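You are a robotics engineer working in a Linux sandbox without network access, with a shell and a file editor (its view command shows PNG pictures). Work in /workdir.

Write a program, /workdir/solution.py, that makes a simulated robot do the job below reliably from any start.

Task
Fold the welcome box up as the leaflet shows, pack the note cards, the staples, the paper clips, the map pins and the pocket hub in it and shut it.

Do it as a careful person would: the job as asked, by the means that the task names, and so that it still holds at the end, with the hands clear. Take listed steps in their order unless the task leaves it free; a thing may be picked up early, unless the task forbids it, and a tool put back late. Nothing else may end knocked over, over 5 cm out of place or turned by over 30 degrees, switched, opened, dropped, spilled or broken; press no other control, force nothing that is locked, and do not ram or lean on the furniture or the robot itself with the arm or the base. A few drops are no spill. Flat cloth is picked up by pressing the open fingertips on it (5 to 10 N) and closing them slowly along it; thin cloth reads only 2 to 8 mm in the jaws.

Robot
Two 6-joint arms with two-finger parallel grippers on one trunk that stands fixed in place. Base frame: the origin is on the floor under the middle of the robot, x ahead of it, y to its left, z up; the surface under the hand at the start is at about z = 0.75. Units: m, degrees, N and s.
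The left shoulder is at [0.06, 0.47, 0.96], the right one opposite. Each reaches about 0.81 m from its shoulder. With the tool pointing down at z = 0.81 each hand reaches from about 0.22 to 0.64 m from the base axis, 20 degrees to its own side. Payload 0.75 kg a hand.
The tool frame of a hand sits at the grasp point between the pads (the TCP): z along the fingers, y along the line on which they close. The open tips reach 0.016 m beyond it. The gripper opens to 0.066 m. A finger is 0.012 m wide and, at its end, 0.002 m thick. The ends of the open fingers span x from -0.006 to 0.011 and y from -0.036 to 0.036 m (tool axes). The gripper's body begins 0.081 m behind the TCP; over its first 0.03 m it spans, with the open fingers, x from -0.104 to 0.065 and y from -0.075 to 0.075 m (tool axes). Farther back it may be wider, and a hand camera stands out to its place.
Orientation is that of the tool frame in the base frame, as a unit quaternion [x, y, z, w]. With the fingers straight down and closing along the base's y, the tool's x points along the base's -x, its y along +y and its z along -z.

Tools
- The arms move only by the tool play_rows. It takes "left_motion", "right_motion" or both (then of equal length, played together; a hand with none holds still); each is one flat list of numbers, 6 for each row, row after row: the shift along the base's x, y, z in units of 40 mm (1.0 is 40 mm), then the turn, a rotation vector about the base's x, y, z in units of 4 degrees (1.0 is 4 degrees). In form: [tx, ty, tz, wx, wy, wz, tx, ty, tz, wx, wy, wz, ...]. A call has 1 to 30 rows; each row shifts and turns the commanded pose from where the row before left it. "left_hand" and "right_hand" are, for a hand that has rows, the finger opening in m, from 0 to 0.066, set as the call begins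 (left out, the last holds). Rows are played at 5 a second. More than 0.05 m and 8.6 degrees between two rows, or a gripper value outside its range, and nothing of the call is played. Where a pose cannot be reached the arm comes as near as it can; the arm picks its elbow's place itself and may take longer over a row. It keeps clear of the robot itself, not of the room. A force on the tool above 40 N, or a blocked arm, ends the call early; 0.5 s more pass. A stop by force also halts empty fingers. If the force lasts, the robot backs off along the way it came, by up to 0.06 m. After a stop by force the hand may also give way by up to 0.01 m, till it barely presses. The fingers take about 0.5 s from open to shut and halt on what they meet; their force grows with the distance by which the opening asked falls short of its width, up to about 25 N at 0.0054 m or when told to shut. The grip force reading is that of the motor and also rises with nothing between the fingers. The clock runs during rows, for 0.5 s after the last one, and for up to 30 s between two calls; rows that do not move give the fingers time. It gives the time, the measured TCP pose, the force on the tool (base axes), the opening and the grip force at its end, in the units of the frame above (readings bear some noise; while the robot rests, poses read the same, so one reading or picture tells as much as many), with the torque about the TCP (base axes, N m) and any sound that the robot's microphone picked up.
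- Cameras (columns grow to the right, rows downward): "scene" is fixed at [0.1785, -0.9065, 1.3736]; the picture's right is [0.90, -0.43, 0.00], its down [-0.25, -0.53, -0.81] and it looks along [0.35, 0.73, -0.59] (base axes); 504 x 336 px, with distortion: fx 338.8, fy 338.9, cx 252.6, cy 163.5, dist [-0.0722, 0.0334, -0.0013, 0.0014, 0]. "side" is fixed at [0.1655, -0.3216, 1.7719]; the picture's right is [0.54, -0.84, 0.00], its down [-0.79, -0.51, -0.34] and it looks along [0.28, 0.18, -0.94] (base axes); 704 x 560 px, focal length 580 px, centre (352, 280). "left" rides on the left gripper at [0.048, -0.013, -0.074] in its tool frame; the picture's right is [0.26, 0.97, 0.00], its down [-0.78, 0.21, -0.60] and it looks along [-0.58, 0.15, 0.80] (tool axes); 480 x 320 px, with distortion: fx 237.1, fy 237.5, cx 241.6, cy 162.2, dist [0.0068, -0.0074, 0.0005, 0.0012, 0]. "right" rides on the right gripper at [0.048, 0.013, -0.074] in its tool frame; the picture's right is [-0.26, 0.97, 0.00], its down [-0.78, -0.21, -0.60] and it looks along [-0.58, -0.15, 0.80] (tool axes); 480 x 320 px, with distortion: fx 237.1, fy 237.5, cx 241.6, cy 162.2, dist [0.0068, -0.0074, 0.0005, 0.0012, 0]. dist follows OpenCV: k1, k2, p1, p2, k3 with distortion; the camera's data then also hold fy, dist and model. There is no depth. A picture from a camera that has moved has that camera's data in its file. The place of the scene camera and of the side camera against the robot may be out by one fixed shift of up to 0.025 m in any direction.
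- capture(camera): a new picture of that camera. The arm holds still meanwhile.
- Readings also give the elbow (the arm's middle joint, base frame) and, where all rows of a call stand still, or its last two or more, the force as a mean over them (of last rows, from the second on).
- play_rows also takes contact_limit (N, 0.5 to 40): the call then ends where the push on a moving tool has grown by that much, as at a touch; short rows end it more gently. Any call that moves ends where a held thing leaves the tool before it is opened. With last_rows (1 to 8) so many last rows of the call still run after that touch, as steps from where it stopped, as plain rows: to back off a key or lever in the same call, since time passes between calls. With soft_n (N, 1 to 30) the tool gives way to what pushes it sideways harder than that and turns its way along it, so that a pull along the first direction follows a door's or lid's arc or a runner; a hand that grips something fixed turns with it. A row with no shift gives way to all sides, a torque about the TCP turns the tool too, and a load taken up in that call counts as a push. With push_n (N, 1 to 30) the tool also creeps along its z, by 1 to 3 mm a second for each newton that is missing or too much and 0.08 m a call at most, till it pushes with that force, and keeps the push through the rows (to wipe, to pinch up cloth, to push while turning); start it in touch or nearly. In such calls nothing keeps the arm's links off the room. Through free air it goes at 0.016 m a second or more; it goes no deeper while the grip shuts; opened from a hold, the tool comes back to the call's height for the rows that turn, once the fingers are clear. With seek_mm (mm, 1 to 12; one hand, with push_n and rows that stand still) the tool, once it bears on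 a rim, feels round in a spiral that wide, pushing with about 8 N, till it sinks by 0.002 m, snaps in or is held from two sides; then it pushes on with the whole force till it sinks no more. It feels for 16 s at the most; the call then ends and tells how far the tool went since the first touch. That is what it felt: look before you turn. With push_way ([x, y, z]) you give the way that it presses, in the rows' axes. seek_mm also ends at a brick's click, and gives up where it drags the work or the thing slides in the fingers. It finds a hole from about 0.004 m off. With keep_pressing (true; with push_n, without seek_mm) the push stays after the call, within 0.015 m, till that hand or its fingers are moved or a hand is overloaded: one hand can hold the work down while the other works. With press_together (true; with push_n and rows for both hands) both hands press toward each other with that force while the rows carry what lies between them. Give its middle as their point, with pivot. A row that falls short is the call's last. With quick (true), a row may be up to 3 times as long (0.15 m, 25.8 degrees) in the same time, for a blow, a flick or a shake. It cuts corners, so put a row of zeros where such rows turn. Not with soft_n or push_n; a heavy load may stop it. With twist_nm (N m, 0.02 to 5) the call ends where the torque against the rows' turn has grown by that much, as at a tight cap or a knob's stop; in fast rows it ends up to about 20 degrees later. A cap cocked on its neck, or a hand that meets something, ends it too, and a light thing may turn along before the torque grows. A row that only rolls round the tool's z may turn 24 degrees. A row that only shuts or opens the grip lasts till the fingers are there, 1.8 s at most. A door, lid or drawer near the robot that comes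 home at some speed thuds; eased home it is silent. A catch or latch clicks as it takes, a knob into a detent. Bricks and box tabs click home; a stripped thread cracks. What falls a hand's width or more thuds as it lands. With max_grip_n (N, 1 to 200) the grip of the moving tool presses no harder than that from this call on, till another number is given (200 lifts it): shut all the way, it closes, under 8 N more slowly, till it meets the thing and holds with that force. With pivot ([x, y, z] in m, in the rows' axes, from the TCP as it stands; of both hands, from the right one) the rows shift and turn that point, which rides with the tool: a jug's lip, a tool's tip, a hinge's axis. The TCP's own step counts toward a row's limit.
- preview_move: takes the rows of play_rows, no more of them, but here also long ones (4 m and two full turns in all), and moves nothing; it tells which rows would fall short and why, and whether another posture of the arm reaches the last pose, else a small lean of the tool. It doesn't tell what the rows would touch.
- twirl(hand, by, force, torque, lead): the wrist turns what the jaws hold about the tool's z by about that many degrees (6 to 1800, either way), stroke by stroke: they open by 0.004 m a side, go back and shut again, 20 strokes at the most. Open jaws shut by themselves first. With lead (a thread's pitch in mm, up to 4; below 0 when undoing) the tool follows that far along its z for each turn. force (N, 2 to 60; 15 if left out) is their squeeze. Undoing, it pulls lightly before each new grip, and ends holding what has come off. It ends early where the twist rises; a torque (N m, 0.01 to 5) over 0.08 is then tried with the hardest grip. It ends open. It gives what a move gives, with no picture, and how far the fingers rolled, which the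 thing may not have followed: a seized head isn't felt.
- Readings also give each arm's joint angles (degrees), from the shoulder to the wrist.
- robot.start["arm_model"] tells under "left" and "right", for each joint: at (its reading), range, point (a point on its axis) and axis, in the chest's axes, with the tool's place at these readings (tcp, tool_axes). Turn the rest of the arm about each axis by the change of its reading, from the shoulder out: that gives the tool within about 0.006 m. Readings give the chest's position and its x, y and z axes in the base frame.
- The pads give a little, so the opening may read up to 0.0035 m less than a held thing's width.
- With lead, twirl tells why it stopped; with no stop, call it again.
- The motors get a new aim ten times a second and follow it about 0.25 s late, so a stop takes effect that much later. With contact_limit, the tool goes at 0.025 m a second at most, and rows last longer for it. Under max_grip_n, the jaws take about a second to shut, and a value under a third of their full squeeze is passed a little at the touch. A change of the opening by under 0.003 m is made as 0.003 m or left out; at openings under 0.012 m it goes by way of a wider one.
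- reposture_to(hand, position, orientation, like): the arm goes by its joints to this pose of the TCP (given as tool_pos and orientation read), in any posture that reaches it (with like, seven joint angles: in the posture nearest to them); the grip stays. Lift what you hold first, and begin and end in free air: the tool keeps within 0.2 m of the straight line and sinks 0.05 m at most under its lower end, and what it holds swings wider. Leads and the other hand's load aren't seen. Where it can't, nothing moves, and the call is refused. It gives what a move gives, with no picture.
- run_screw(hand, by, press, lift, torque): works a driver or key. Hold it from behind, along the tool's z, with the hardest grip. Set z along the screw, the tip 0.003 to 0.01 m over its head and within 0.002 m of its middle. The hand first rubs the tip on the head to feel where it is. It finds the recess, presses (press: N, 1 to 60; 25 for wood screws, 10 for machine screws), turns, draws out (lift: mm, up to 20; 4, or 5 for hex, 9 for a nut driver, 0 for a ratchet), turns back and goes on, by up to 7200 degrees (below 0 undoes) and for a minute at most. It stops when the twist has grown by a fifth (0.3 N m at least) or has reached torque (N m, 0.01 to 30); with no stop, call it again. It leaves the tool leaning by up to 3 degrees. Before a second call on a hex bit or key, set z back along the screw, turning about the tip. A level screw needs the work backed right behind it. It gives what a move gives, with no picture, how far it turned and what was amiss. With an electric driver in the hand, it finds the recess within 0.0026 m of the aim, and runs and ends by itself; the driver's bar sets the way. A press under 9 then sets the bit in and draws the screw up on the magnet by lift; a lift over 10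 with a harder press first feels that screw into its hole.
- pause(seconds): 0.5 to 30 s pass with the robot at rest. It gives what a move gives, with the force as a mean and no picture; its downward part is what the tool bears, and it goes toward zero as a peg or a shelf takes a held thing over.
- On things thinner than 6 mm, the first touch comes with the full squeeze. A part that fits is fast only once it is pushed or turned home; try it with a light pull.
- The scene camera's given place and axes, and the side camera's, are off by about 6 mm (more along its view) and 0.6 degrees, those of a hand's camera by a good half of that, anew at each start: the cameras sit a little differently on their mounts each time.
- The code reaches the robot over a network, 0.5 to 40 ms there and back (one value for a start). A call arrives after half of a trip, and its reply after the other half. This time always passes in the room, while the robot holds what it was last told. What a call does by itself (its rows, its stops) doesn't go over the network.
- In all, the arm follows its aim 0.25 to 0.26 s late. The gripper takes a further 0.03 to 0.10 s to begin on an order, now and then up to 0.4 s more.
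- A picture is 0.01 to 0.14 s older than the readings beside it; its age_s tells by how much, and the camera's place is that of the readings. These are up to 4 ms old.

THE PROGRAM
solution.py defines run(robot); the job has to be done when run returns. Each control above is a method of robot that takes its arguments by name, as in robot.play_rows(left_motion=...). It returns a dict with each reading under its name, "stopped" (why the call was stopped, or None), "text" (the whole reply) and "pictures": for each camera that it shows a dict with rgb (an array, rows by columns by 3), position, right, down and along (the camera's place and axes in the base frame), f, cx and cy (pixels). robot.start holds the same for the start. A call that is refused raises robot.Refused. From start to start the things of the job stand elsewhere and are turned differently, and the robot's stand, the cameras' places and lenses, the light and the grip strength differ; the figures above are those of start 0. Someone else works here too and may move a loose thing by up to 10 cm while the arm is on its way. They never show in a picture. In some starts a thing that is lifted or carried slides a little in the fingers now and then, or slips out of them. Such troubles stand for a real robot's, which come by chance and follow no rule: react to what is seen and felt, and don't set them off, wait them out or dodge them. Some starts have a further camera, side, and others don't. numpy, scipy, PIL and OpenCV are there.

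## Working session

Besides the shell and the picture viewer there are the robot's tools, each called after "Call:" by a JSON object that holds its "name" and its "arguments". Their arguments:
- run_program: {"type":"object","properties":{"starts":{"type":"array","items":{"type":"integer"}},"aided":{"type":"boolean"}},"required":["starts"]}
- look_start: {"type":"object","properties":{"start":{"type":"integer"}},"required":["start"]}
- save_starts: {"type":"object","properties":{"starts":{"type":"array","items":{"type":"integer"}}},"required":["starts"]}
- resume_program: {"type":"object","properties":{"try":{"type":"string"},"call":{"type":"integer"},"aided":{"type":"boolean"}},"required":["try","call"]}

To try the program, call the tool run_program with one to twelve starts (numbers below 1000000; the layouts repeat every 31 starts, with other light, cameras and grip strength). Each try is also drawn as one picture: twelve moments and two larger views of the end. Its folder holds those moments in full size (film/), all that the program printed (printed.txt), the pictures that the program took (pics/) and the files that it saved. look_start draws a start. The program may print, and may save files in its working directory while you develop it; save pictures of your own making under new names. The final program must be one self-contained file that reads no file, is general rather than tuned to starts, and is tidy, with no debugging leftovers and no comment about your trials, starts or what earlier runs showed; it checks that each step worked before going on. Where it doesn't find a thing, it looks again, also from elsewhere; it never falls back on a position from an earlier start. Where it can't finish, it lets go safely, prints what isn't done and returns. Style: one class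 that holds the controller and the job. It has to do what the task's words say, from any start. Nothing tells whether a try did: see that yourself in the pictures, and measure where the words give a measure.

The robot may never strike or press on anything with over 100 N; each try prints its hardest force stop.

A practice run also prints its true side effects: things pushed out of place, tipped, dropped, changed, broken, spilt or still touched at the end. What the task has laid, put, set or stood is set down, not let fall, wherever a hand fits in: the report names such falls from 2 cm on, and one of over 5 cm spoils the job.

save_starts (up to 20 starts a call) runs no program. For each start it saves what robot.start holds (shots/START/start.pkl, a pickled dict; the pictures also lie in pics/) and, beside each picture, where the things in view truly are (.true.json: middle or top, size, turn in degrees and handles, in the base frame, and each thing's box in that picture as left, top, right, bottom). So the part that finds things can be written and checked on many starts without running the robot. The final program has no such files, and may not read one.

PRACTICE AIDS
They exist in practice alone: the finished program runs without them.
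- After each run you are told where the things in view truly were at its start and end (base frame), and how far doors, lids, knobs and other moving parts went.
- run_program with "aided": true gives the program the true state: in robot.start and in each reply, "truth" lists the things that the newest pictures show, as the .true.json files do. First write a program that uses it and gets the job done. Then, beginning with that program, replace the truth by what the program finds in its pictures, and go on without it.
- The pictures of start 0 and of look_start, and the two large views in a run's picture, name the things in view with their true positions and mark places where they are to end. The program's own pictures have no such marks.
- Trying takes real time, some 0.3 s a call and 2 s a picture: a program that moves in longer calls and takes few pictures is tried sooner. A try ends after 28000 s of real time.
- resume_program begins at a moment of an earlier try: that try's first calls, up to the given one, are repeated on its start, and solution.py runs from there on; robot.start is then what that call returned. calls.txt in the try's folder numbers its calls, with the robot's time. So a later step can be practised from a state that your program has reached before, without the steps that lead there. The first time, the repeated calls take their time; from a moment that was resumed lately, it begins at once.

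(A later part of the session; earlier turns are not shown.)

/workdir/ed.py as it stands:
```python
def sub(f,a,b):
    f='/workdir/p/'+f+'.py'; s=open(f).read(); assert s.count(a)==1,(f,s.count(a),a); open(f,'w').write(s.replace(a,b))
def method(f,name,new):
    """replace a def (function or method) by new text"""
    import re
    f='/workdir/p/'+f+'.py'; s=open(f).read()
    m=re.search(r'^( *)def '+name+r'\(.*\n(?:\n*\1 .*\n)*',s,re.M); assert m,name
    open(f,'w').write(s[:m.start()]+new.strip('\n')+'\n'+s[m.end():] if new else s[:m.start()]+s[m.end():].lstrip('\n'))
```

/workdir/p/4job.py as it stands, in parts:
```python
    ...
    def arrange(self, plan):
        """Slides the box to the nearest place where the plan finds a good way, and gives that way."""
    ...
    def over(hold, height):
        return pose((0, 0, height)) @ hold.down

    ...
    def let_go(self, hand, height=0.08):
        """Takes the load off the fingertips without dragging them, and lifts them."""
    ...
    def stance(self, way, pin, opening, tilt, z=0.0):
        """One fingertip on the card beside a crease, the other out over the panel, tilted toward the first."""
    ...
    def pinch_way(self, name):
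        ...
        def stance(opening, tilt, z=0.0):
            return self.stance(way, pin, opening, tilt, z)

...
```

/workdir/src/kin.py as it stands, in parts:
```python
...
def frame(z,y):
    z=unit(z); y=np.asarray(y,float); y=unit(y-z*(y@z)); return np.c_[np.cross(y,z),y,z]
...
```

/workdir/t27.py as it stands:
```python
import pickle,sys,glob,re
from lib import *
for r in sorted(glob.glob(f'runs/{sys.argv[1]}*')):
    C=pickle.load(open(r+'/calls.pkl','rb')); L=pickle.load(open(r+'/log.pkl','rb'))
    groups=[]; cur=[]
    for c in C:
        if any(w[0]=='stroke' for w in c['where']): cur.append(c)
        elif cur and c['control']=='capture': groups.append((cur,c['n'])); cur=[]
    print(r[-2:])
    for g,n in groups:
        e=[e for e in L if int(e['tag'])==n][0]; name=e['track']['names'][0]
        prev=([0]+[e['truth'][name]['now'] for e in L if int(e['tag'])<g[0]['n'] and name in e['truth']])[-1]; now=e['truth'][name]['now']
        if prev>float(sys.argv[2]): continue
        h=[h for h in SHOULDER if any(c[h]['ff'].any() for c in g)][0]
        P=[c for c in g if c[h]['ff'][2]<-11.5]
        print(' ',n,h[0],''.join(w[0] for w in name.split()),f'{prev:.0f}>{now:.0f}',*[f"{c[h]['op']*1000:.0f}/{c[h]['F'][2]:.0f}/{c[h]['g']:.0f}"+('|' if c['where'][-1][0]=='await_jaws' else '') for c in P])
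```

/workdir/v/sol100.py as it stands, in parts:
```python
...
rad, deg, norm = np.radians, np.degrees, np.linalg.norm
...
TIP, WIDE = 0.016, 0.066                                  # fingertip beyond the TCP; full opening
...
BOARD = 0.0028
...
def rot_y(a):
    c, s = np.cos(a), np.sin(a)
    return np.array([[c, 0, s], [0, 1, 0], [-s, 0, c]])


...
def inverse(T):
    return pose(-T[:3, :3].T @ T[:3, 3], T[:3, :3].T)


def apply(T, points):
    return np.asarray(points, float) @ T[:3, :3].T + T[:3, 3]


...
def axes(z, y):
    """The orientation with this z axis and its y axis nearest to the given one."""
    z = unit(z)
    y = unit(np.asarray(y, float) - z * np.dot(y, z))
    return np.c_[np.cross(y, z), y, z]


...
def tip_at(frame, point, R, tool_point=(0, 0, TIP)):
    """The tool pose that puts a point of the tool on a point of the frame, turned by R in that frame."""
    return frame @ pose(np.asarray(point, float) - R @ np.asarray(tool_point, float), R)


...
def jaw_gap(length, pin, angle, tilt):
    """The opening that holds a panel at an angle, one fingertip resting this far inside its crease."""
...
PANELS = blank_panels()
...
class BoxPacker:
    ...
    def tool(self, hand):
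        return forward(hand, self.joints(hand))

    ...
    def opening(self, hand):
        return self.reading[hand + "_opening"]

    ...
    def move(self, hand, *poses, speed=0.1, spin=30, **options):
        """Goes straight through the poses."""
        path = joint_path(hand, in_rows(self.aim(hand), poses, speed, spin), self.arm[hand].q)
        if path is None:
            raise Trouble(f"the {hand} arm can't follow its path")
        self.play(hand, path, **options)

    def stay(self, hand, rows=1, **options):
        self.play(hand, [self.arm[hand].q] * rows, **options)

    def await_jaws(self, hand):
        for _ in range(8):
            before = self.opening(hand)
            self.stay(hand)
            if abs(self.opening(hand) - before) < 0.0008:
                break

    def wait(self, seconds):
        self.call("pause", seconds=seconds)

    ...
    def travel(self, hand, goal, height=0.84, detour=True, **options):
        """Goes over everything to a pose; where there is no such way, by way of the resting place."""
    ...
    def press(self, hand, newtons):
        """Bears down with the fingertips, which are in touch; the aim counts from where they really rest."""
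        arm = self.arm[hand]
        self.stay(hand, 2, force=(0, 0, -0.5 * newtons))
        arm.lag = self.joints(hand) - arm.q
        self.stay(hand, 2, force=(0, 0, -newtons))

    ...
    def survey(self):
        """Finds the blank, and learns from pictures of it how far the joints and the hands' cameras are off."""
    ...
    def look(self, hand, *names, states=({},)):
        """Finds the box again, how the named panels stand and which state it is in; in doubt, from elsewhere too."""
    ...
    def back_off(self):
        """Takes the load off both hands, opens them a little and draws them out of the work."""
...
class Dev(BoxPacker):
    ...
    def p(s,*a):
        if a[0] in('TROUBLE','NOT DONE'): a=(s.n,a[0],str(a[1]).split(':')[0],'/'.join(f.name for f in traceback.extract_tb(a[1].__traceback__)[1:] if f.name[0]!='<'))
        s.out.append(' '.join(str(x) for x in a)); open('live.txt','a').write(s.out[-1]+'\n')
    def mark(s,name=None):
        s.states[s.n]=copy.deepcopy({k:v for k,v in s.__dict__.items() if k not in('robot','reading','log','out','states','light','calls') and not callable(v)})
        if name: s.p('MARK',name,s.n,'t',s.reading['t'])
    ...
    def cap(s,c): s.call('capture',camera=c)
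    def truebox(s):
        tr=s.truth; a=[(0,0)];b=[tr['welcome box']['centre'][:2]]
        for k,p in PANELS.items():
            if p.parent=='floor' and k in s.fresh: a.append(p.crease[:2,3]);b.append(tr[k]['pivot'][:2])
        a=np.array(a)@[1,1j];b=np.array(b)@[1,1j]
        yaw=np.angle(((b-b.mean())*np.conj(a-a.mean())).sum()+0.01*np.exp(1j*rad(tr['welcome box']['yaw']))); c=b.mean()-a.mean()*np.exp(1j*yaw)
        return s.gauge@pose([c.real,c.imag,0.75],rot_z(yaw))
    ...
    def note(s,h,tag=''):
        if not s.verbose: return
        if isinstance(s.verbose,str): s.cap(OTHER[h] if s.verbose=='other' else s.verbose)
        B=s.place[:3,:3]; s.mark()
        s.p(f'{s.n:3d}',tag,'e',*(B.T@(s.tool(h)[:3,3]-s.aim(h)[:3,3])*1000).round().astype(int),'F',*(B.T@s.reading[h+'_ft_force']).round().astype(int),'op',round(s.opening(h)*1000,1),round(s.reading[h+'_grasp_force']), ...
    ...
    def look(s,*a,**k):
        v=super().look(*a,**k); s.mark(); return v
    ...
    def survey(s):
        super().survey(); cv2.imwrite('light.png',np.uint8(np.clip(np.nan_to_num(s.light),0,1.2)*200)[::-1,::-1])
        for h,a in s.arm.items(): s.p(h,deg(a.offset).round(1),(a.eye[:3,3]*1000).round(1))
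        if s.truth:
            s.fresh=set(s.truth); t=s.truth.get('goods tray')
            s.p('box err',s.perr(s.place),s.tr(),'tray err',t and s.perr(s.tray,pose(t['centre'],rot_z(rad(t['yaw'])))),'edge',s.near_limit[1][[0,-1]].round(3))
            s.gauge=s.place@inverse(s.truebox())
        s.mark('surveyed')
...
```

Call:
{"name": "run_program", "arguments": {"starts": [31,66,67,69,71,73], "aided": true}}

```text
start 31: the program ran to its end; ended at 253 s after 104 calls; force stops 1, the hardest at 40 N; side effects: none; picture: runs/108_start31/film.png
truly, at the start (base frame, m): welcome box middle [0.347, -0.19, 0.751], turned 152.0 degrees; note cards middle [0.362, 0.132, 0.763], turned 91.0 degrees; welcome box inside top [0.346, -0.191, 0.753], turned 152.0 degrees; staples middle [0.447, 0.101, 0.762], turned 176.0 degrees; paper clips middle [0.447, 0.167, 0.764], turned -179.0 degrees; map pins middle [0.544, 0.094, 0.764], turned 174.0 degrees; pocket hub middle [0.544, 0.162, 0.762], turned -180.0 degrees; welcome box front wall middle [0.396, -0.096, 0.751], turned to -0.0 degrees (shut 90.0, open 0.0); welcome box wall top middle [0.409, -0.072, 0.751], turned to -0.0 degrees (shut 90.0, open 0.0); welcome box right front ear middle [0.286, -0.036, 0.751], turned to -0.0 degrees (shut 90.0, open 0.0); welcome box right side middle [0.236, -0.131, 0.751], turned to 0.0 degrees (shut 90.0, open 0.0); welcome box inner wall middle [0.422, -0.048, 0.751], turned to -0.0 degrees (shut 90.0, open 0.0); welcome box left front ear middle [0.508, -0.154, 0.751], turned to -0.0 degrees (shut 90.0, open 0.0); welcome box back wall middle [0.297, -0.283, 0.751], turned to -0.0 degrees (shut 90.0, open 0.0); welcome box left side middle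 [0.458, -0.249, 0.751], turned to 0.0 degrees (shut 90.0, open 0.0); welcome box right back ear middle [0.187, -0.224, 0.751], turned to 0.0 degrees (shut 90.0, open 0.0)
truly, at the end (base frame, m): welcome box middle [0.342, -0.454, 0.752], turned 148.0 degrees; note cards middle [0.362, 0.132, 0.763], turned 91.0 degrees; welcome box inside top [0.341, -0.456, 0.753], turned 148.0 degrees; staples middle [0.447, 0.101, 0.762], turned 176.0 degrees; paper clips middle [0.447, 0.167, 0.764], turned -179.0 degrees; map pins middle [0.544, 0.094, 0.764], turned 174.0 degrees; pocket hub middle [0.544, 0.162, 0.762], turned -180.0 degrees; welcome box left front ear middle [0.506, -0.43, 0.752], turned to -0.0 degrees (shut 90.0, open 0.0); welcome box front wall middle [0.399, -0.365, 0.752], turned to -0.1 degrees (shut 90.0, open 0.0); welcome box wall top middle [0.413, -0.342, 0.752], turned to 8.5 degrees (shut 90.0, open 0.0); welcome box inner wall middle [0.428, -0.319, 0.756], turned to 0.9 degrees (shut 90.0, open 0.0); welcome box left side middle [0.449, -0.521, 0.752], turned to 0.0 degrees (shut 90.0, open 0.0); box leaflet middle [0.717, -0.397, 0.883], turned -94.0 degrees; welcome box right front ear middle [0.293, -0.296, 0.752], turned to -0.0 degrees (shut 90.0, open 0.0); welcome box right side middle [0.236, -0.387, 0.752], turned to 0.0 degrees (shut 90.0, open 0.0); welcome box left back ear middle [0.392, -0.61, 0.752], turned to 0.1 degrees (shut 90.0, open 0.0)
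truly, parts that move: welcome box front wall turns from 90 (shut) to 0 (open) degrees: -0 at the start, -3.1 to 0.1 on the way, -0.1 at the end; welcome box wall top turns from 90 (shut) to 0 (open) degrees: -0 at the start, -0 to 29.9 on the way, 8.5 at the end; welcome box right front ear turns from 90 (shut) to 0 (open) degrees: -0 at the start, -0 to -0 on the way, -0 at the end; welcome box right side turns from 90 (shut) to 0 (open) degrees: 0 at the start, 0 to 0 on the way, 0 at the end; welcome box inner wall turns from 90 (shut) to 0 (open) degrees: -0 at the start, -1.2 to 14.8 on the way, 0.9 at the end; welcome box left front ear turns from 90 (shut) to 0 (open) degrees: -0 at the start, -0 to 0.1 on the way, -0 at the end; welcome box back wall turns from 90 (shut) to 0 (open) degrees: -0 at the start, -0 to 0.1 on the way, 0.1 at the end; welcome box left side turns from 90 (shut) to 0 (open) degrees: 0 at the start, 0 to 0.2 on the way, 0 at the end

start 66: the program ran to its end; ended at 300 s after 128 calls; force stops 0; side effects: none; picture: runs/108_start66/film.png
truly, at the start (base frame, m): welcome box middle [0.356, -0.099, 0.751], turned 137.0 degrees; note cards middle [0.5, 0.336, 0.763], turned 58.0 degrees; welcome box inside top [0.355, -0.1, 0.753], turned 137.0 degrees; staples middle [0.554, 0.264, 0.762], turned 143.0 degrees; paper clips middle [0.59, 0.32, 0.764], turned 148.0 degrees; map pins middle [0.632, 0.206, 0.764], turned 141.0 degrees; pocket hub middle [0.669, 0.263, 0.762], turned 147.0 degrees; welcome box front wall middle [0.429, -0.022, 0.751], turned to -0.0 degrees (shut 90.0, open 0.0); welcome box right side middle [0.265, -0.012, 0.751], turned to 0.0 degrees (shut 90.0, open 0.0); welcome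 box right front ear middle [0.339, 0.066, 0.751], turned to -0.0 degrees (shut 90.0, open 0.0); welcome box wall top middle [0.448, -0.002, 0.751], turned to -0.0 degrees (shut 90.0, open 0.0); welcome box inner wall middle [0.466, 0.018, 0.751], turned to -0.0 degrees (shut 90.0, open 0.0); welcome box back wall middle [0.284, -0.176, 0.751], turned to -0.0 degrees (shut 90.0, open 0.0); welcome box right back ear middle [0.193, -0.089, 0.751], turned to 0.0 degrees (shut 90.0, open 0.0); welcome box left side middle [0.448, -0.185, 0.751], turned to 0.0 degrees (shut 90.0, open 0.0); welcome box left front ear middle [0.521, -0.107, 0.751], turned to -0.0 degrees (shut 90.0, open 0.0)
truly, at the end (base frame, m): welcome box middle [0.366, 0.034, 0.752], turned 139.0 degrees; note cards middle [0.5, 0.336, 0.763], turned 58.0 degrees; welcome box inside top [0.365, 0.033, 0.753], turned 139.0 degrees; staples middle [0.554, 0.264, 0.762], turned 143.0 degrees; paper clips middle [0.59, 0.32, 0.764], turned 148.0 degrees; map pins middle [0.632, 0.206, 0.764], turned 141.0 degrees; pocket hub middle [0.669, 0.263, 0.762], turned 147.0 degrees; welcome box right front ear middle [0.341, 0.197, 0.755], turned to 0.0 degrees (shut 90.0, open 0.0); welcome box front wall middle [0.435, 0.114, 0.752], turned to -0.0 degrees (shut 90.0, open 0.0); welcome box inner wall middle [0.469, 0.154, 0.762], turned to -0.5 degrees (shut 90.0, open 0.0); welcome box wall top middle [0.453, 0.135, 0.753], turned to 20.9 degrees (shut 90.0, open 0.0); welcome box right side middle [0.271, 0.116, 0.755], turned to 8.5 degrees (shut 90.0, open 0.0); welcome box right back ear middle [0.203, 0.036, 0.755], turned to -0.5 degrees (shut 90.0, open 0.0); welcome box left front ear middle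 [0.532, 0.034, 0.752], turned to 0.1 degrees (shut 90.0, open 0.0); welcome box back wall middle [0.297, -0.046, 0.751], turned to 0.0 degrees (shut 90.0, open 0.0); welcome box left side middle [0.462, -0.048, 0.752], turned to 0.2 degrees (shut 90.0, open 0.0)
truly, parts that move: welcome box front wall turns from 90 (shut) to 0 (open) degrees: -0 at the start, -0.1 to 0.1 on the way, -0 at the end; welcome box right side turns from 90 (shut) to 0 (open) degrees: 0 at the start, 0 to 27.7 on the way, 8.5 at the end; welcome box right front ear turns from 90 (shut) to 0 (open) degrees: -0 at the start, -0 to -0 on the way, 0 at the end; welcome box wall top turns from 90 (shut) to 0 (open) degrees: -0 at the start, -0 to 43.7 on the way, 20.9 at the end; welcome box inner wall turns from 90 (shut) to 0 (open) degrees: -0 at the start, -0.5 to 14.9 on the way, -0.5 at the end; welcome box back wall turns from 90 (shut) to 0 (open) degrees: -0 at the start, -0 to -0 on the way, 0 at the end; welcome box right back ear turns from 90 (shut) to 0 (open) degrees: 0 at the start, -0.6 to 0 on the way, -0.5 at the end; welcome box left side turns from 90 (shut) to 0 (open) degrees: 0 at the start, 0 to 15 on the way, 0.2 at the end
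  return _nanquantile_unchecked(

start 67: the program ran to its end; ended at 266 s after 112 calls; force stops 0; side effects: none; picture: runs/108_start67/film.png
truly, at the start (base frame, m): welcome box middle [0.359, -0.212, 0.751], turned 160.0 degrees; note cards middle [0.52, 0.068, 0.763], turned -124.0 degrees; welcome box inside top [0.359, -0.213, 0.753], turned 160.0 degrees; staples middle [0.468, 0.143, 0.762], turned -39.0 degrees; paper clips middle [0.43, 0.089, 0.764], turned -34.0 degrees; map pins middle [0.394, 0.205, 0.764], turned -41.0 degrees; pocket hub middle [0.354, 0.15, 0.762], turned -35.0 degrees; welcome box front wall middle [0.396, -0.112, 0.751], turned to -0.0 degrees (shut 90.0, open 0.0); welcome box wall top middle [0.405, -0.087, 0.751], turned to -0.0 degrees (shut 90.0, open 0.0); welcome box left side middle [0.477, -0.255, 0.751], turned to 0.0 degrees (shut 90.0, open 0.0); welcome box inner wall middle [0.414, -0.061, 0.751], turned to -0.0 degrees (shut 90.0, open 0.0); welcome box right side middle [0.241, -0.168, 0.751], turned to 0.0 degrees (shut 90.0, open 0.0); welcome box back wall middle [0.323, -0.311, 0.751], turned to -0.0 degrees (shut 90.0, open 0.0); welcome box left front ear middle [0.514, -0.154, 0.751], turned to -0.0 degrees (shut 90.0, open 0.0); welcome box right front ear middle [0.278, -0.068, 0.751], turned to -0.0 degrees (shut 90.0, open 0.0); goods tray middle [0.442, 0.128, 0.754], turned -127.0 degrees
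truly, at the end (base frame, m): welcome box middle [0.354, -0.437, 0.752], turned 153.0 degrees; note cards middle [0.52, 0.068, 0.763], turned -124.0 degrees; welcome box inside top [0.353, -0.439, 0.753], turned 153.0 degrees; staples middle [0.468, 0.143, 0.762], turned -39.0 degrees; paper clips middle [0.43, 0.089, 0.764], turned -34.0 degrees; map pins middle [0.394, 0.205, 0.764], turned -41.0 degrees; pocket hub middle [0.354, 0.15, 0.762], turned -35.0 degrees; welcome box inner wall middle [0.425, -0.297, 0.763], turned to 8.0 degrees (shut 90.0, open 0.0); welcome box left front ear middle [0.514, -0.398, 0.755], turned to 0.0 degrees (shut 90.0, open 0.0); welcome box front wall middle [0.401, -0.343, 0.752], turned to -0.0 degrees (shut 90.0, open 0.0); welcome box wall top middle [0.414, -0.319, 0.753], turned to 16.8 degrees (shut 90.0, open 0.0); welcome box left side middle [0.465, -0.494, 0.755], turned to 8.9 degrees (shut 90.0, open 0.0); box leaflet middle [0.674, -0.29, 0.883], turned -83.0 degrees; welcome box right front ear middle [0.29, -0.285, 0.752], turned to 0.1 degrees (shut 90.0, open 0.0); welcome box left back ear middle [0.418, -0.588, 0.755], turned to 0.0 degrees (shut 90.0, open 0.0); welcome box right side middle [0.242, -0.38, 0.752], turned to 0.0 degrees (shut 90.0, open 0.0)
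truly, parts that move: welcome box front wall turns from 90 (shut) to 0 (open) degrees: -0 at the start, -0.1 to 0.1 on the way, -0 at the end; welcome box wall top turns from 90 (shut) to 0 (open) degrees: -0 at the start, -0 to 37.6 on the way, 16.8 at the end; welcome box left side turns from 90 (shut) to 0 (open) degrees: 0 at the start, 0 to 28.1 on the way, 8.9 at the end; welcome box inner wall turns from 90 (shut) to 0 (open) degrees: -0 at the start, -0 to 23.6 on the way, 8 at the end; welcome box right side turns from 90 (shut) to 0 (open) degrees: 0 at the start, 0 to 0 on the way, 0 at the end; welcome box back wall turns from 90 (shut) to 0 (open) degrees: -0 at the start, -0 to -0 on the way, 0 at the end; welcome box left front ear turns from 90 (shut) to 0 (open) degrees: -0 at the start, -0 to -0 on the way, 0 at the end; welcome box right front ear turns from 90 (shut) to 0 (open) degrees: -0 at the start, -0 to 0.1 on the way, 0.1 at the end

start 69: the program ran to its end; ended at 286 s after 128 calls; force stops 0; side effects: none; picture: runs/108_start69/film.png
truly, at the start (base frame, m): welcome box middle [0.452, -0.203, 0.751], turned 160.0 degrees; note cards middle [0.547, 0.265, 0.763], turned -26.0 degrees; welcome box inside top [0.452, -0.205, 0.753], turned 160.0 degrees; staples middle [0.481, 0.203, 0.762], turned 59.0 degrees; paper clips middle [0.539, 0.173, 0.764], turned 64.0 degrees; map pins middle [0.43, 0.121, 0.764], turned 57.0 degrees; pocket hub middle [0.49, 0.089, 0.762], turned 63.0 degrees; welcome box right side middle [0.334, -0.16, 0.751], turned to 0.0 degrees (shut 90.0, open 0.0); welcome box right front ear middle [0.372, -0.059, 0.751], turned to -0.0 degrees (shut 90.0, open 0.0); welcome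 box right back ear middle [0.298, -0.259, 0.751], turned to 0.0 degrees (shut 90.0, open 0.0); welcome box front wall middle [0.489, -0.104, 0.751], turned to -0.0 degrees (shut 90.0, open 0.0); welcome box wall top middle [0.498, -0.078, 0.751], turned to -0.0 degrees (shut 90.0, open 0.0); welcome box inner wall middle [0.508, -0.053, 0.751], turned to -0.0 degrees (shut 90.0, open 0.0); welcome box back wall middle [0.416, -0.303, 0.751], turned to -0.0 degrees (shut 90.0, open 0.0); goods tray middle [0.499, 0.179, 0.754], turned -29.0 degrees; welcome box right lid wing middle [0.271, -0.36, 0.751], turned to 0.0 degrees (shut 90.0, open 0.0)
truly, at the end (base frame, m): welcome box middle [0.449, -0.27, 0.752], turned 158.0 degrees; note cards middle [0.547, 0.265, 0.763], turned -26.0 degrees; welcome box inside top [0.449, -0.271, 0.753], turned 158.0 degrees; staples middle [0.481, 0.203, 0.762], turned 59.0 degrees; paper clips middle [0.539, 0.173, 0.764], turned 64.0 degrees; map pins middle [0.43, 0.121, 0.764], turned 57.0 degrees; pocket hub middle [0.49, 0.089, 0.762], turned 63.0 degrees; welcome box front wall middle [0.489, -0.171, 0.752], turned to -1.2 degrees (shut 90.0, open 0.0); welcome box inner wall middle [0.509, -0.122, 0.757], turned to 11.4 degrees (shut 90.0, open 0.0); welcome box wall top middle [0.499, -0.146, 0.752], turned to 2.5 degrees (shut 90.0, open 0.0); welcome box left front ear middle [0.605, -0.217, 0.756], turned to -0.1 degrees (shut 90.0, open 0.0); welcome box left side middle [0.565, -0.316, 0.756], turned to 9.3 degrees (shut 90.0, open 0.0); welcome box right front ear middle [0.374, -0.124, 0.76], turned to 0.0 degrees (shut 90.0, open 0.0); welcome box right side middle [0.334, -0.223, 0.76], turned to 19.7 degrees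 (shut 90.0, open 0.0); box leaflet middle [0.708, -0.349, 0.883], turned -106.0 degrees; welcome box back wall middle [0.41, -0.368, 0.752], turned to 0.1 degrees (shut 90.0, open 0.0)
truly, parts that move: welcome box right side turns from 90 (shut) to 0 (open) degrees: 0 at the start, 0 to 47.3 on the way, 19.7 at the end; welcome box right front ear turns from 90 (shut) to 0 (open) degrees: -0 at the start, -0 to -0 on the way, 0 at the end; welcome box right back ear turns from 90 (shut) to 0 (open) degrees: 0 at the start, 0 to 0 on the way, 0 at the end; welcome box front wall turns from 90 (shut) to 0 (open) degrees: -0 at the start, -1.4 to 0.3 on the way, -1.2 at the end; welcome box wall top turns from 90 (shut) to 0 (open) degrees: -0 at the start, -0 to 17.6 on the way, 2.5 at the end; welcome box inner wall turns from 90 (shut) to 0 (open) degrees: -0 at the start, -0 to 30.5 on the way, 11.4 at the end; welcome box back wall turns from 90 (shut) to 0 (open) degrees: -0 at the start, -0 to 0.1 on the way, 0.1 at the end; welcome box right lid wing turns from 90 (shut) to 0 (open) degrees: 0 at the start, 0 to 0.1 on the way, 0.1 at the end

start 71: the program ran to its end; ended at 261 s after 106 calls; force stops 0; side effects: none; picture: runs/108_start71/film.png
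truly, at the start (base frame, m): welcome box middle [0.336, -0.223, 0.751], turned -166.0 degrees; note cards middle [0.459, 0.167, 0.763], turned 36.0 degrees; welcome box inside top [0.336, -0.225, 0.753], turned -166.0 degrees; staples middle [0.483, 0.079, 0.762], turned 121.0 degrees; paper clips middle [0.537, 0.117, 0.764], turned 126.0 degrees; map pins middle [0.532, -0.004, 0.764], turned 119.0 degrees; pocket hub middle [0.588, 0.035, 0.762], turned 125.0 degrees; welcome box front wall middle [0.311, -0.12, 0.751], turned to -0.0 degrees (shut 90.0, open 0.0); welcome box wall top middle [0.305, -0.093, 0.751], turned to -0.0 degrees (shut 90.0, open 0.0); welcome box inner wall middle [0.298, -0.067, 0.751], turned to 0.0 degrees (shut 90.0, open 0.0); goods tray middle [0.513, 0.084, 0.754], turned 33.0 degrees; welcome box left front ear middle [0.433, -0.089, 0.751], turned to -0.0 degrees (shut 90.0, open 0.0); welcome box right front ear middle [0.189, -0.148, 0.751], turned to -0.0 degrees (shut 90.0, open 0.0); welcome box left side middle [0.458, -0.193, 0.751], turned to 0.0 degrees (shut 90.0, open 0.0); welcome box right side middle [0.214, -0.252, 0.751], turned to 0.0 degrees (shut 90.0, open 0.0); welcome box back wall middle [0.361, -0.326, 0.751], turned to -0.0 degrees (shut 90.0, open 0.0)
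truly, at the end (base frame, m): welcome box middle [0.295, -0.111, 0.752], turned -164.0 degrees; note cards middle [0.459, 0.167, 0.763], turned 36.0 degrees; welcome box inside top [0.295, -0.113, 0.753], turned -164.0 degrees; staples middle [0.483, 0.079, 0.762], turned 121.0 degrees; paper clips middle [0.537, 0.117, 0.764], turned 126.0 degrees; map pins middle [0.532, -0.004, 0.764], turned 119.0 degrees; pocket hub middle [0.588, 0.035, 0.762], turned 125.0 degrees; welcome box left side middle [0.416, -0.078, 0.752], turned to 0.5 degrees (shut 90.0, open 0.0); welcome box front wall middle [0.266, -0.009, 0.752], turned to 0.1 degrees (shut 90.0, open 0.0); welcome box left front ear middle [0.387, 0.026, 0.752], turned to 0.0 degrees (shut 90.0, open 0.0); welcome box back wall middle [0.323, -0.213, 0.752], turned to -0.0 degrees (shut 90.0, open 0.0); welcome box wall top middle [0.259, 0.017, 0.752], turned to 9.3 degrees (shut 90.0, open 0.0); welcome box left back ear middle [0.444, -0.179, 0.752], turned to 0.1 degrees (shut 90.0, open 0.0); welcome box inner wall middle [0.252, 0.042, 0.756], turned to -0.1 degrees (shut 90.0, open 0.0); welcome box right side middle [0.174, -0.145, 0.752], turned to 0.0 degrees (shut 90.0, open 0.0); welcome box right front ear middle [0.145, -0.042, 0.752], turned to 0.0 degrees (shut 90.0, open 0.0)
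truly, parts that move: welcome box front wall turns from 90 (shut) to 0 (open) degrees: -0 at the start, -3 to 0.1 on the way, 0.1 at the end; welcome box wall top turns from 90 (shut) to 0 (open) degrees: -0 at the start, -0 to 30.9 on the way, 9.3 at the end; welcome box inner wall turns from 90 (shut) to 0 (open) degrees: 0 at the start, -1.1 to 14.8 on the way, -0.1 at the end; welcome box left front ear turns from 90 (shut) to 0 (open) degrees: -0 at the start, -0 to -0 on the way, 0 at the end; welcome box right front ear turns from 90 (shut) to 0 (open) degrees: -0 at the start, -0 to -0 on the way, 0 at the end; welcome box left side turns from 90 (shut) to 0 (open) degrees: 0 at the start, 0 to 14 on the way, 0.5 at the end; welcome box right side turns from 90 (shut) to 0 (open) degrees: 0 at the start, 0 to 0 on the way, 0 at the end; welcome box back wall turns from 90 (shut) to 0 (open) degrees: -0 at the start, -0 to 0.1 on the way, -0 at the end
  return _nanquantile_unchecked(

start 73: the program ran to its end; ended at 300 s after 131 calls; force stops 0; side effects: none; picture: runs/108_start73/film.png
truly, at the start (base frame, m): welcome box middle [0.484, -0.318, 0.751], turned 31.0 degrees; note cards middle [0.48, 0.163, 0.763], turned 78.0 degrees; welcome box inside top [0.483, -0.317, 0.753], turned 31.0 degrees; staples middle [0.556, 0.113, 0.762], turned 163.0 degrees; paper clips middle [0.571, 0.178, 0.764], turned 168.0 degrees; map pins middle [0.648, 0.084, 0.764], turned 161.0 degrees; pocket hub middle [0.664, 0.15, 0.762], turned 167.0 degrees; welcome box lid middle [0.379, -0.14, 0.751], turned to -0.0 degrees (shut 90.0, open 0.0); welcome box back wall middle [0.43, -0.227, 0.751], turned to -0.0 degrees (shut 90.0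, open 0.0); welcome box left lid wing middle [0.278, -0.196, 0.751], turned to 0.0 degrees (shut 90.0, open 0.0); welcome box left back ear middle [0.323, -0.291, 0.751], turned to 0.0 degrees (shut 90.0, open 0.0); welcome box lid flap middle [0.331, -0.058, 0.751], turned to 0.0 degrees (shut 90.0, open 0.0); welcome box right lid wing middle [0.477, -0.079, 0.751], turned to 0.0 degrees (shut 90.0, open 0.0); welcome box right back ear middle [0.539, -0.164, 0.751], turned to 0.0 degrees (shut 90.0, open 0.0); welcome box left side middle [0.376, -0.382, 0.751], turned to 0.0 degrees (shut 90.0, open 0.0); welcome box right side middle [0.592, -0.254, 0.751], turned to 0.0 degrees (shut 90.0, open 0.0)
truly, at the end (base frame, m): welcome box middle [0.437, -0.582, 0.752], turned 23.0 degrees; note cards middle [0.48, 0.163, 0.763], turned 78.0 degrees; welcome box inside top [0.437, -0.58, 0.753], turned 23.0 degrees; staples middle [0.556, 0.113, 0.762], turned 163.0 degrees; paper clips middle [0.571, 0.178, 0.764], turned 168.0 degrees; map pins middle [0.648, 0.084, 0.764], turned 161.0 degrees; pocket hub middle [0.664, 0.15, 0.762], turned 167.0 degrees; welcome box right side middle [0.553, -0.534, 0.758], turned to 15.3 degrees (shut 90.0, open 0.0); welcome box right front ear middle [0.594, -0.633, 0.758], turned to 0.1 degrees (shut 90.0, open 0.0); welcome box front wall middle [0.478, -0.679, 0.752], turned to 0.2 degrees (shut 90.0, open 0.0); welcome box wall top middle [0.488, -0.705, 0.752], turned to 3.4 degrees (shut 90.0, open 0.0); welcome box inner wall middle [0.498, -0.727, 0.763], turned to 23.1 degrees (shut 90.0, open 0.0); welcome box right back ear middle [0.512, -0.437, 0.758], turned to 0.0 degrees (shut 90.0, open 0.0); welcome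 box back wall middle [0.397, -0.484, 0.752], turned to 0.0 degrees (shut 90.0, open 0.0); welcome box left side middle [0.321, -0.63, 0.753], turned to 4.1 degrees (shut 90.0, open 0.0); welcome box left front ear middle [0.363, -0.729, 0.753], turned to 0.0 degrees (shut 90.0, open 0.0)
truly, parts that move: welcome box lid turns from 90 (shut) to 0 (open) degrees: -0 at the start, -0 to -0 on the way, -0 at the end; welcome box back wall turns from 90 (shut) to 0 (open) degrees: -0 at the start, -0 to -0 on the way, 0 at the end; welcome box left lid wing turns from 90 (shut) to 0 (open) degrees: 0 at the start, 0 to 0 on the way, 0 at the end; welcome box left back ear turns from 90 (shut) to 0 (open) degrees: 0 at the start, 0 to 0 on the way, 0 at the end; welcome box lid flap turns from 90 (shut) to 0 (open) degrees: 0 at the start, 0 to 0 on the way, 0 at the end; welcome box right lid wing turns from 90 (shut) to 0 (open) degrees: 0 at the start, 0 to 0 on the way, 0 at the end; welcome box right back ear turns from 90 (shut) to 0 (open) degrees: 0 at the start, 0 to 0 on the way, 0 at the end; welcome box left side turns from 90 (shut) to 0 (open) degrees: 0 at the start, 0 to 16.6 on the way, 4.1 at the end
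```

```bash
cd /workdir && python3 t27.py 108 12; ./oo
```

```text
31
  71 r ls 0>0 66/21/0 66/25/0 65/20/0 60/21/8 60/23/9| 40/22/0 39/25/0 39/26/0 39/24/0 38/25/0 38/24/0 38/25/0
  104 r wt 0>8 66/22/0 59/18/5 59/20/8| 58/19/12 57/24/9 56/26/7 55/23/4 50/17/0 49/22/0 53/4/0
66
  70 r ls 0>0 66/21/0 66/20/0 63/20/8 63/22/9| 61/20/14 40/28/0 40/25/0 39/21/0 39/24/0 39/22/0 39/20/0
  92 r rs 0>8 66/21/0 66/21/0 63/19/9 63/20/9| 60/23/14 59/28/14 40/18/0 39/26/0 39/21/0 39/22/0 38/22/0
  128 l wt 0>21 66/21/0 66/20/0 66/25/0 63/22/8 63/22/8| 62/22/13 61/27/14 60/24/8 57/23/7 55/23/7 54/24/5 54/24/5
67
  75 r ls 0>9 65/20/0 65/19/0 66/18/0 65/24/0 65/20/0 65/22/0 65/20/0 61/18/10 61/21/9| 58/20/15 57/25/14 40/20/0 38/27/0 38/23/0 38/24/0 38/22/0
  112 r wt -0>17 66/22/0 66/22/0 66/25/0 66/21/0 66/24/0 65/20/0 59/20/10 59/22/9| 58/20/13 57/24/11 56/25/6 55/25/4 54/23/1 53/18/24 53/19/24
69
  67 r ls 0>9 66/22/0 62/21/9 62/22/9| 60/22/13 59/25/12 40/21/0 39/27/0 39/24/0 39/22/0 39/22/0
  94 r rs 0>20 66/23/0 66/29/0 66/25/0 66/27/0 66/25/0 66/27/0 66/28/0 60/26/10 60/25/9| 59/28/13 58/26/12 56/24/8 54/25/8 42/21/0 41/30/0 42/28/0
  126 r wt -0>2 66/22/0 61/21/10 61/20/9| 60/22/13 59/23/11 58/20/8 55/21/3 50/25/0 50/21/0 50/20/0
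71
  68 r wt -0>9 66/21/0 61/19/9 61/20/9| 60/20/12 59/25/12 57/19/8 56/27/4 51/19/0 51/20/0 51/20/0
  106 r ls 0>0 66/20/0 66/24/0 66/20/0 66/24/0 66/20/0 66/23/0 66/20/0 60/20/10 60/20/9| 56/22/12 40/28/0 40/18/0 39/25/0 39/24/0 39/22/0 39/22/0
73
  75 r wt -0>3 66/21/0 66/24/0 66/20/0 66/26/0 66/22/0 66/25/0 66/19/0 60/21/8 60/21/8| 59/19/12 58/25/11 57/28/9 56/20/5 53/21/0 52/22/0 52/21/0
  97 r ls 0>4 65/20/0 64/17/0 60/20/8 60/17/8| 58/28/13 41/14/0 38/26/0 38/21/0 38/23/0 38/22/0 38/22/0
  131 r rs 0>15 66/20/0 66/17/0 62/18/8 62/18/8| 58/22/14 57/24/13 56/22/8 42/21/0 41/25/0 41/23/0 41/23/0
== 108_start31 [71 re is no place where the hands get at the box arrange] [98 STOP ght hand): 40 N] [98 NOTE stopped (right hand) : the force on the tool passed its limit at 40 N (the readings are from after the stop); the] (104 wt+8) [real 249 cpu 30 sim 252.9 calls 104] unsure 0
== 108_start66 [real 279 cpu 30 sim 300.0 calls 128] unsure 0
== 108_start67 (112 wt+7 iw-8) [112 re is no place where the hands get at the box arrange] [real 255 cpu 29 sim 265.9 calls 112] unsure 0
== 108_start69 (67 ls+9) (128 wt+10 iw-11) [real 277 cpu 31 sim 286.4 calls 128] unsure 1
== 108_start71 (68 wt+19) [106 re is no place where the hands get at the box arrange] [real 253 cpu 32 sim 260.8 calls 106] unsure 0
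== 108_start73 (75 wt+9 iw-23) (131 rs-8) [real 288 cpu 31 sim 299.7 calls 131] unsure 0
```

```bash
cd /workdir && cat > p/x.py <<'E'
STATE=('100_start31',48)
def job(d):
    name='left side'; length=0.0475
    for P,G,fx,step,lean in ((24,10,0,4,-5),(30,10,2,4,-5.5)):
        way=d.arrange(lambda: d.pinch_way(name)); hand=way.hand
        Fr=way.frame
        def st(o,t,x=0.0,z=0.0):
            return tip_at(Fr,(length+x,0,z-BOARD/2),rot_y(-rad(t))@axes((0,0,-1),(way.side,0,0)),(0,way.side*o/2,TIP))
        def rep(tag):
            d.cap('scene'); T=inverse(Fr)@d.tool(hand); op=d.opening(hand); th=d.truth[name]['now']
            A,B=apply(T,[(0,-way.side*op/2,TIP),(0,way.side*op/2,TIP)])*1000
            t=deg(np.arctan2(T[0,2],-T[2,2])); box=(inverse(Fr)@d.truebox()@PANELS[name].crease)[:2,3]*1000
            d.p(tag,f"{d.reading['t']:.1f} t{t:.1f} roll{deg(T[1,2]):.1f} th{th:.1f} op{op*1000:.1f} g{d.reading[hand+'_grasp_force']}",'A',A.round(1),'B',B.round(1),'box',box.round(1),f'Bup {B[2]-A[2]-47.5*np.sin(rad(th)):.1f}','F',(Fr[:3,:3].T@d.reading[hand+'_ft_force']).round(),'M',(Fr[:3,:3].T@d.reading[hand+'_moment']).round(2)[1])
        d.travel(hand,st(WIDE,lean,0.004,0.014),0.8,opening=WIDE,max_grip_n=200)
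        d.move(hand,st(WIDE,lean,0.004,0.005),speed=0.06); rep('air')
        d.move(hand,st(WIDE,lean,0.004,-0.001),speed=0.02,force=(0,0,-1)); rep('touch')
        d.move(hand,st(WIDE,lean,-0.002,-0.001),speed=0.01,force=(0,0,-1)-Fr[:3,0]); rep('slid')
        d.press(hand,P); rep('press')
        d.move(hand,*[st(o,t,-0.002,-0.001) for o,t in zip(np.linspace(0.065,0.058,5),(lean,lean,lean+1,lean+2,lean+3))],opening=0.04,max_grip_n=G); d.await_jaws(hand); rep('bite')
        pin=0.058-length+0.002
        for t in np.arange(2,35,step):
            d.move(hand,d.stance(way,pin,d.opening(hand),t,-0.001),force=(0,0,-22)-Fr[:3,0]*fx); rep('')
            if d.opening(hand)<0.044: break
        d.stay(hand,force=(0,0,-7)); d.stay(hand,opening=WIDE,max_grip_n=200); d.let_go(hand,0.05)
        d.rescue=True; d.look(hand,name)
        if d.truth[name]['now']>2: break
E
./mk
```

```text
(no output)
```

Call:
{"name": "resume_program", "arguments": {"try": "100_start31", "call": 48, "aided": true}}

```text
start 31: the program ran to its end; ended at 201 s after 64 calls; force stops 0; side effects: none; picture: runs/109_start31/film.png
truly, at the start (base frame, m): welcome box middle [0.347, -0.19, 0.751], turned 152.0 degrees; note cards middle [0.362, 0.132, 0.763], turned 91.0 degrees; welcome box inside top [0.346, -0.191, 0.753], turned 152.0 degrees; staples middle [0.447, 0.101, 0.762], turned 176.0 degrees; paper clips middle [0.447, 0.167, 0.764], turned -179.0 degrees; map pins middle [0.544, 0.094, 0.764], turned 174.0 degrees; pocket hub middle [0.544, 0.162, 0.762], turned -180.0 degrees; welcome box front wall middle [0.396, -0.096, 0.751], turned to -0.0 degrees (shut 90.0, open 0.0); welcome box wall top middle [0.409, -0.072, 0.751], turned to -0.0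 degrees (shut 90.0, open 0.0); welcome box right front ear middle [0.286, -0.036, 0.751], turned to -0.0 degrees (shut 90.0, open 0.0); welcome box right side middle [0.236, -0.131, 0.751], turned to 0.0 degrees (shut 90.0, open 0.0); welcome box inner wall middle [0.422, -0.048, 0.751], turned to -0.0 degrees (shut 90.0, open 0.0); welcome box left front ear middle [0.508, -0.154, 0.751], turned to -0.0 degrees (shut 90.0, open 0.0); welcome box back wall middle [0.297, -0.283, 0.751], turned to -0.0 degrees (shut 90.0, open 0.0); welcome box left side middle [0.458, -0.249, 0.751], turned to 0.0 degrees (shut 90.0, open 0.0); welcome box right back ear middle [0.187, -0.224, 0.751], turned to 0.0 degrees (shut 90.0, open 0.0)
truly, at the end (base frame, m): welcome box middle [0.33, -0.177, 0.752], turned 152.0 degrees; note cards middle [0.362, 0.132, 0.763], turned 91.0 degrees; welcome box inside top [0.329, -0.178, 0.753], turned 152.0 degrees; staples middle [0.447, 0.101, 0.762], turned 176.0 degrees; paper clips middle [0.447, 0.167, 0.764], turned -179.0 degrees; map pins middle [0.544, 0.094, 0.764], turned 174.0 degrees; pocket hub middle [0.544, 0.162, 0.762], turned -180.0 degrees; welcome box left side middle [0.44, -0.236, 0.757], turned to 13.4 degrees (shut 90.0, open 0.0); welcome box left back ear middle [0.39, -0.329, 0.757], turned to 0.0 degrees (shut 90.0, open 0.0); welcome box left front ear middle [0.491, -0.142, 0.757], turned to 0.1 degrees (shut 90.0, open 0.0); welcome box front wall middle [0.38, -0.084, 0.752], turned to 0.1 degrees (shut 90.0, open 0.0); welcome box back wall middle [0.28, -0.27, 0.752], turned to -0.0 degrees (shut 90.0, open 0.0); welcome box wall top middle [0.393, -0.06, 0.752], turned to -0.0 degrees (shut 90.0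, open 0.0); goods tray middle [0.46, 0.129, 0.754], turned 88.0 degrees; welcome box inner wall middle [0.406, -0.036, 0.752], turned to -0.0 degrees (shut 90.0, open 0.0); welcome box right side middle [0.22, -0.117, 0.752], turned to 0.0 degrees (shut 90.0, open 0.0)
truly, parts that move: welcome box front wall turns from 90 (shut) to 0 (open) degrees: -0 at the start, -0 to 0.1 on the way, 0.1 at the end; welcome box wall top turns from 90 (shut) to 0 (open) degrees: -0 at the start, -0 to -0 on the way, -0 at the end; welcome box right front ear turns from 90 (shut) to 0 (open) degrees: -0 at the start, -0 to -0 on the way, -0 at the end; welcome box right side turns from 90 (shut) to 0 (open) degrees: 0 at the start, 0 to 0 on the way, 0 at the end; welcome box inner wall turns from 90 (shut) to 0 (open) degrees: -0 at the start, -0 to -0 on the way, -0 at the end; welcome box left front ear turns from 90 (shut) to 0 (open) degrees: -0 at the start, -0 to 0.1 on the way, 0.1 at the end; welcome box back wall turns from 90 (shut) to 0 (open) degrees: -0 at the start, -0 to -0 on the way, -0 at the end; welcome box left side turns from 90 (shut) to 0 (open) degrees: 0 at the start, 0 to 36.4 on the way, 13.4 at the end
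```

```bash
cd /workdir && cat runs/109*/out.txt | tr -s ' '
```

```text
air 151.1 t-5.0 roll-0.1 th0.0 op65.9 g0.1 A [-16.4 -0. 9.3] B [49.3 0.2 3.6] box [0. 0.] Bup -5.7 F [-0. -1. 2.] M -0.06
touch 152.0 t-5.1 roll-0.1 th0.0 op65.6 g0.0 A [-16.9 -0.7 5.2] B [48.5 -0.4 -0.7] box [0. 0.] Bup -5.9 F [-1. -3. 8.] M -0.13
slid 153.4 t-4.9 roll-0.1 th-0.0 op65.9 g0.0 A [-18.3 -0.2 4.7] B [47.3 -0.4 -0.9] box [-0.3 0.2] Bup -5.6 F [5. 3. 2.] M -0.05
press 155.3 t-4.3 roll0.1 th-0.0 op65.1 g0.0 A [-17.2 -0.4 3.7] B [47.8 -0.4 -1.2] box [-0.5 0.3] Bup -4.9 F [-2. -0. 27.] M -0.76
bite 157.8 t-1.5 roll0.4 th1.7 op51.8 g7.8 A [-4.8 -0.9 1.6] B [46.9 -1. 0.3] box [-0.5 0.3] Bup -2.7 F [ 0. -1. 24.] M 0.57
 158.6 t2.5 roll0.6 th5.9 op51.8 g7.7 A [-5.1 -1.1 2.1] B [46.6 -1.7 4.3] box [-0.6 0.4] Bup -2.7 F [ 5. 5. 20.] M 0.56
 159.4 t6.2 roll0.5 th10.0 op51.6 g7.9 A [-5.6 -1.4 2. ] B [45.7 -2.3 7.6] box [-1.1 0. ] Bup -2.7 F [ 6. 5. 19.] M 0.6
 160.2 t10.0 roll0.4 th14.1 op51.3 g7.9 A [-5.7 -1.2 2.1] B [44.8 -2.3 10.9] box [-1.1 0. ] Bup -2.7 F [ 7. 6. 19.] M 0.58
 161.1 t13.5 roll0.3 th0.0 op42.4 g0.1 A [-5.6 -1.3 2.1] B [35.6 -2.6 12. ] box [-1.1 -0.4] Bup 9.9 F [ 3. 3. 19.] M 0.32
75 look r 51 0.99 err 0.0 -0.6 -0.0 @ 0.341 -0.186 152 
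air 174.8 t-5.7 roll0.0 th0.1 op65.6 g0.0 A [-14.9 -1.7 9.9] B [50.3 -1.6 3.4] box [-0.3 0.6] Bup -6.6 F [-0. 0. 2.] M -0.04
touch 175.8 t-5.7 roll-0.0 th0.1 op65.3 g0.1 A [-14.8 -1.6 5.6] B [50.1 -1.6 -0.9] box [-0.3 0.6] Bup -6.6 F [-3. -3. 8.] M -0.17
slid 177.0 t-5.7 roll0.1 th0.1 op65.9 g0.5 A [-16.6 -0.1 6. ] B [49. -0.9 -0.5] box [-0.3 0.6] Bup -6.6 F [3. 1. 1.] M -0.1
press 178.9 t-5.1 roll-0.0 th0.1 op64.8 g0.1 A [-15.7 -0.3 4.4] B [48.9 -0.4 -1.3] box [-0.3 0.6] Bup -5.8 F [-3. -1. 29.] M -0.8
bite 181.3 t-2.2 roll0.2 th1.1 op48.3 g8.0 A [-0.8 -0.5 1.5] B [47.5 -0.8 -0.4] box [-0.3 0.6] Bup -2.8 F [ 2. -0. 35.] M 0.99
 182.5 t2.1 roll0.6 th5.3 op47.8 g7.8 A [-1.8 -0.9 1.7] B [45.9 -2.1 3.4] box [-1.4 0.2] Bup -2.7 F [ 8. 3. 20.] M 0.5
 183.6 t5.9 roll0.4 th9.2 op47.5 g8.4 A [-2.8 -0.8 1.8] B [44.5 -2.4 6.6] box [-2.3 -0.1] Bup -2.7 F [ 8. 4. 21.] M 0.57
 184.4 t9.5 roll0.2 th13.0 op47.5 g8.4 A [-3. -1.1 1.9] B [43.9 -2.7 9.7] box [-2.6 -0.4] Bup -2.9 F [ 8. 2. 21.] M 0.6
 185.8 t13.7 roll0.2 th17.3 op47.3 g8.4 A [-3.3 -0.7 2.2] B [42.6 -2.4 13.4] box [-2.7 -0. ] Bup -2.9 F [ 8. 1. 19.] M 0.44
 187.1 t17.6 roll-0.0 th20.9 op47.3 g8.2 A [-3.7 -0.9 2.2] B [41.4 -2.8 16.5] box [-3.3 0.3] Bup -2.7 F [ 7. 1. 22.] M 0.46
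 188.1 t21.6 roll-0.1 th24.9 op47.0 g7.8 A [-3.7 -1. 2.3] B [40. -3. 19.6] box [-3.3 -0.2] Bup -2.7 F [ 7. 1. 24.] M 0.48
 189.4 t25.4 roll-0.3 th28.7 op46.7 g7.8 A [-3.6 -1. 2.4] B [38.6 -3.1 22.4] box [-3.3 -0.2] Bup -2.8 F [ 6. -1. 24.] M 0.3
 190.4 t29.3 roll-0.5 th32.6 op46.7 g7.6 A [-3.9 -1. 2.6] B [36.7 -3.2 25.5] box [-3.3 -0.2] Bup -2.7 F [ 5. -4. 31.] M 0.51
 191.4 t33.2 roll-0.5 th36.4 op46.4 g8.0 A [-4. -0.8 2.6] B [34.8 -3.2 27.9] box [-3.3 -0.2] Bup -2.8 F [ 6. -3. 30.] M 0.43
112 look r 45 0.93 err 0.0 -0.1 -0.1 ls-3 @ 0.33 -0.177 152 ls=13
real 58 cpu 2 sim 200.7 calls 112
```

```bash
cd /workdir
python3 - <<'E'
from ed import *
method('4job','stroke','''
    def stroke(self, way, angle, length, goal):
        """One finger pins the card inside the crease; the other takes the panel by its edge and rolls it over."""
        hand, fresh, slides, reach = way.hand, angle < 12, angle > 52, length * np.cos(rad(angle))
        pin = min(1.1 * length, WIDE - reach - 0.009) if slides else min(0.019, WIDE - reach - (0.007 if fresh else 0.0045))
        span = min(WIDE, pin + max(0, reach) + 0.009)
        most = deg(np.arcsin(min(0.766, 0.73 * length / pin)))
        least, bite = jaw_gap(length, pin, goal, most) - 0.001, jaw_gap(length, pin, angle, 0)

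        def stance(opening, tilt, z=0.0):
            return self.stance(way, pin, opening, tilt, z)

        def on_table(opening, tilt, gap=-0.001, z=0.0):
            return self.stance(way, opening - reach - gap, opening, tilt, z - BOARD - opening * rad(tilt))

        if fresh:                                         # the jaws are to bite just as the outer fingertip leaves the table
            self.travel(hand, on_table(span, -4.5, 0.004, 0.025), 0.8, opening=span, max_grip_n=200)
            self.move(hand, on_table(span, -4.5, 0.004, 0.005), speed=0.06)
            self.move(hand, on_table(span, -4.5, 0.004, -0.001), on_table(span, -4.5, z=-0.001), speed=0.012)
            self.press(hand, 24)
            self.move(hand, *map(on_table, np.linspace(span, bite, 4), (-4.4, -3.5, -2.3, -1)), opening=max(least, bite - 0.02), max_grip_n=14)
        else:
            self.travel(hand, stance(span, 0, 0.012 + length * np.sin(rad(angle))), 0.8, opening=span, max_grip_n=200)
            self.move(hand, stance(span, 0, 0.004), speed=0.06)
            self.move(hand, stance(span, 0), speed=0.02)
            self.press(hand, 22)
            if not slides:
                self.move(hand, stance(bite, 0), speed=0.007, opening=max(least, bite - 0.02), max_grip_n=10)
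        self.await_jaws(hand)
        self.note(hand, f"closed pin {pin:.3f}")
        down, usual = 21, np.clip(self.reading[hand + "_ft_force"][2], 21, 24)
        for tilts in np.split(most * np.linspace(0, 1, 25) ** 0.85, (5, 10, 14, 18, 22)):
            stiff = fresh and tilts[0] < 30               # a fresh crease resists most just as it gives
            span, grip = self.opening(hand), dict(max_grip_n=14 if stiff else 10)
            down = np.clip(down + 0.8 * (usual + 2 * stiff - self.reading[hand + "_ft_force"][2]), 12, 21 + 4 * stiff)
            if slides:
                asked = max(least, jaw_gap(length, pin, np.interp(tilts[-1], (0, most), (angle + 12, goal)), tilts[-1]) - 0.0025)
                grip = dict(opening=asked, max_grip_n=18 if tilts[-1] < most else 200)
            spans = np.linspace(span, asked + 0.002 if slides else span - 0.002, len(tilts))
            self.move(hand, *map(stance, spans, tilts), force=(0, 0, -down) - way.frame[:3, 0] * max(4 * stiff, tilts[-1] / 20), **grip)
            self.note(hand, f"tilt {tilts[-1]:.0f}")
        self.wait(7)
        self.stay(hand, force=0.5 * self.arm[hand].force)
        span = min(WIDE, self.opening(hand) + 0.008)
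        self.move(hand, *[stance(span, most)] * 2, opening=span, max_grip_n=200, force=(0, 0, -7))
        self.move(hand, *[stance(WIDE, t) for t in np.linspace(most, 0, 9)[1:]], opening=WIDE, spin=40)
        self.let_go(hand, 0.055)
''')
E
cat > p/x.py <<'E'
STATE=None
def job(d):
    d.survey(); d.rescue=True
    todo=['left side','right side','wall top']
    for name in sorted(todo,key=lambda name: -getattr(d.pinch_way(name), "score", -99)):
        length = apply(inverse(PANELS[name].crease), np.c_[PANELS[name].outline, PANELS[name].outline[:, 0]])[:, 0].max()+0.047*(name=='wall top')
        try:
            way=d.arrange(lambda: d.pinch_way(name)); d.mark(name)
            d.stroke(way,0,length,68 if name=='wall top' else 159); d.angle[name]=25
            d.look(way.hand,name)
        except Trouble as t: d.p('TROUBLE',t); d.back_off()
E
cp p/x.py v/xfirst.py; ./mk
```

```text
(no output)
```

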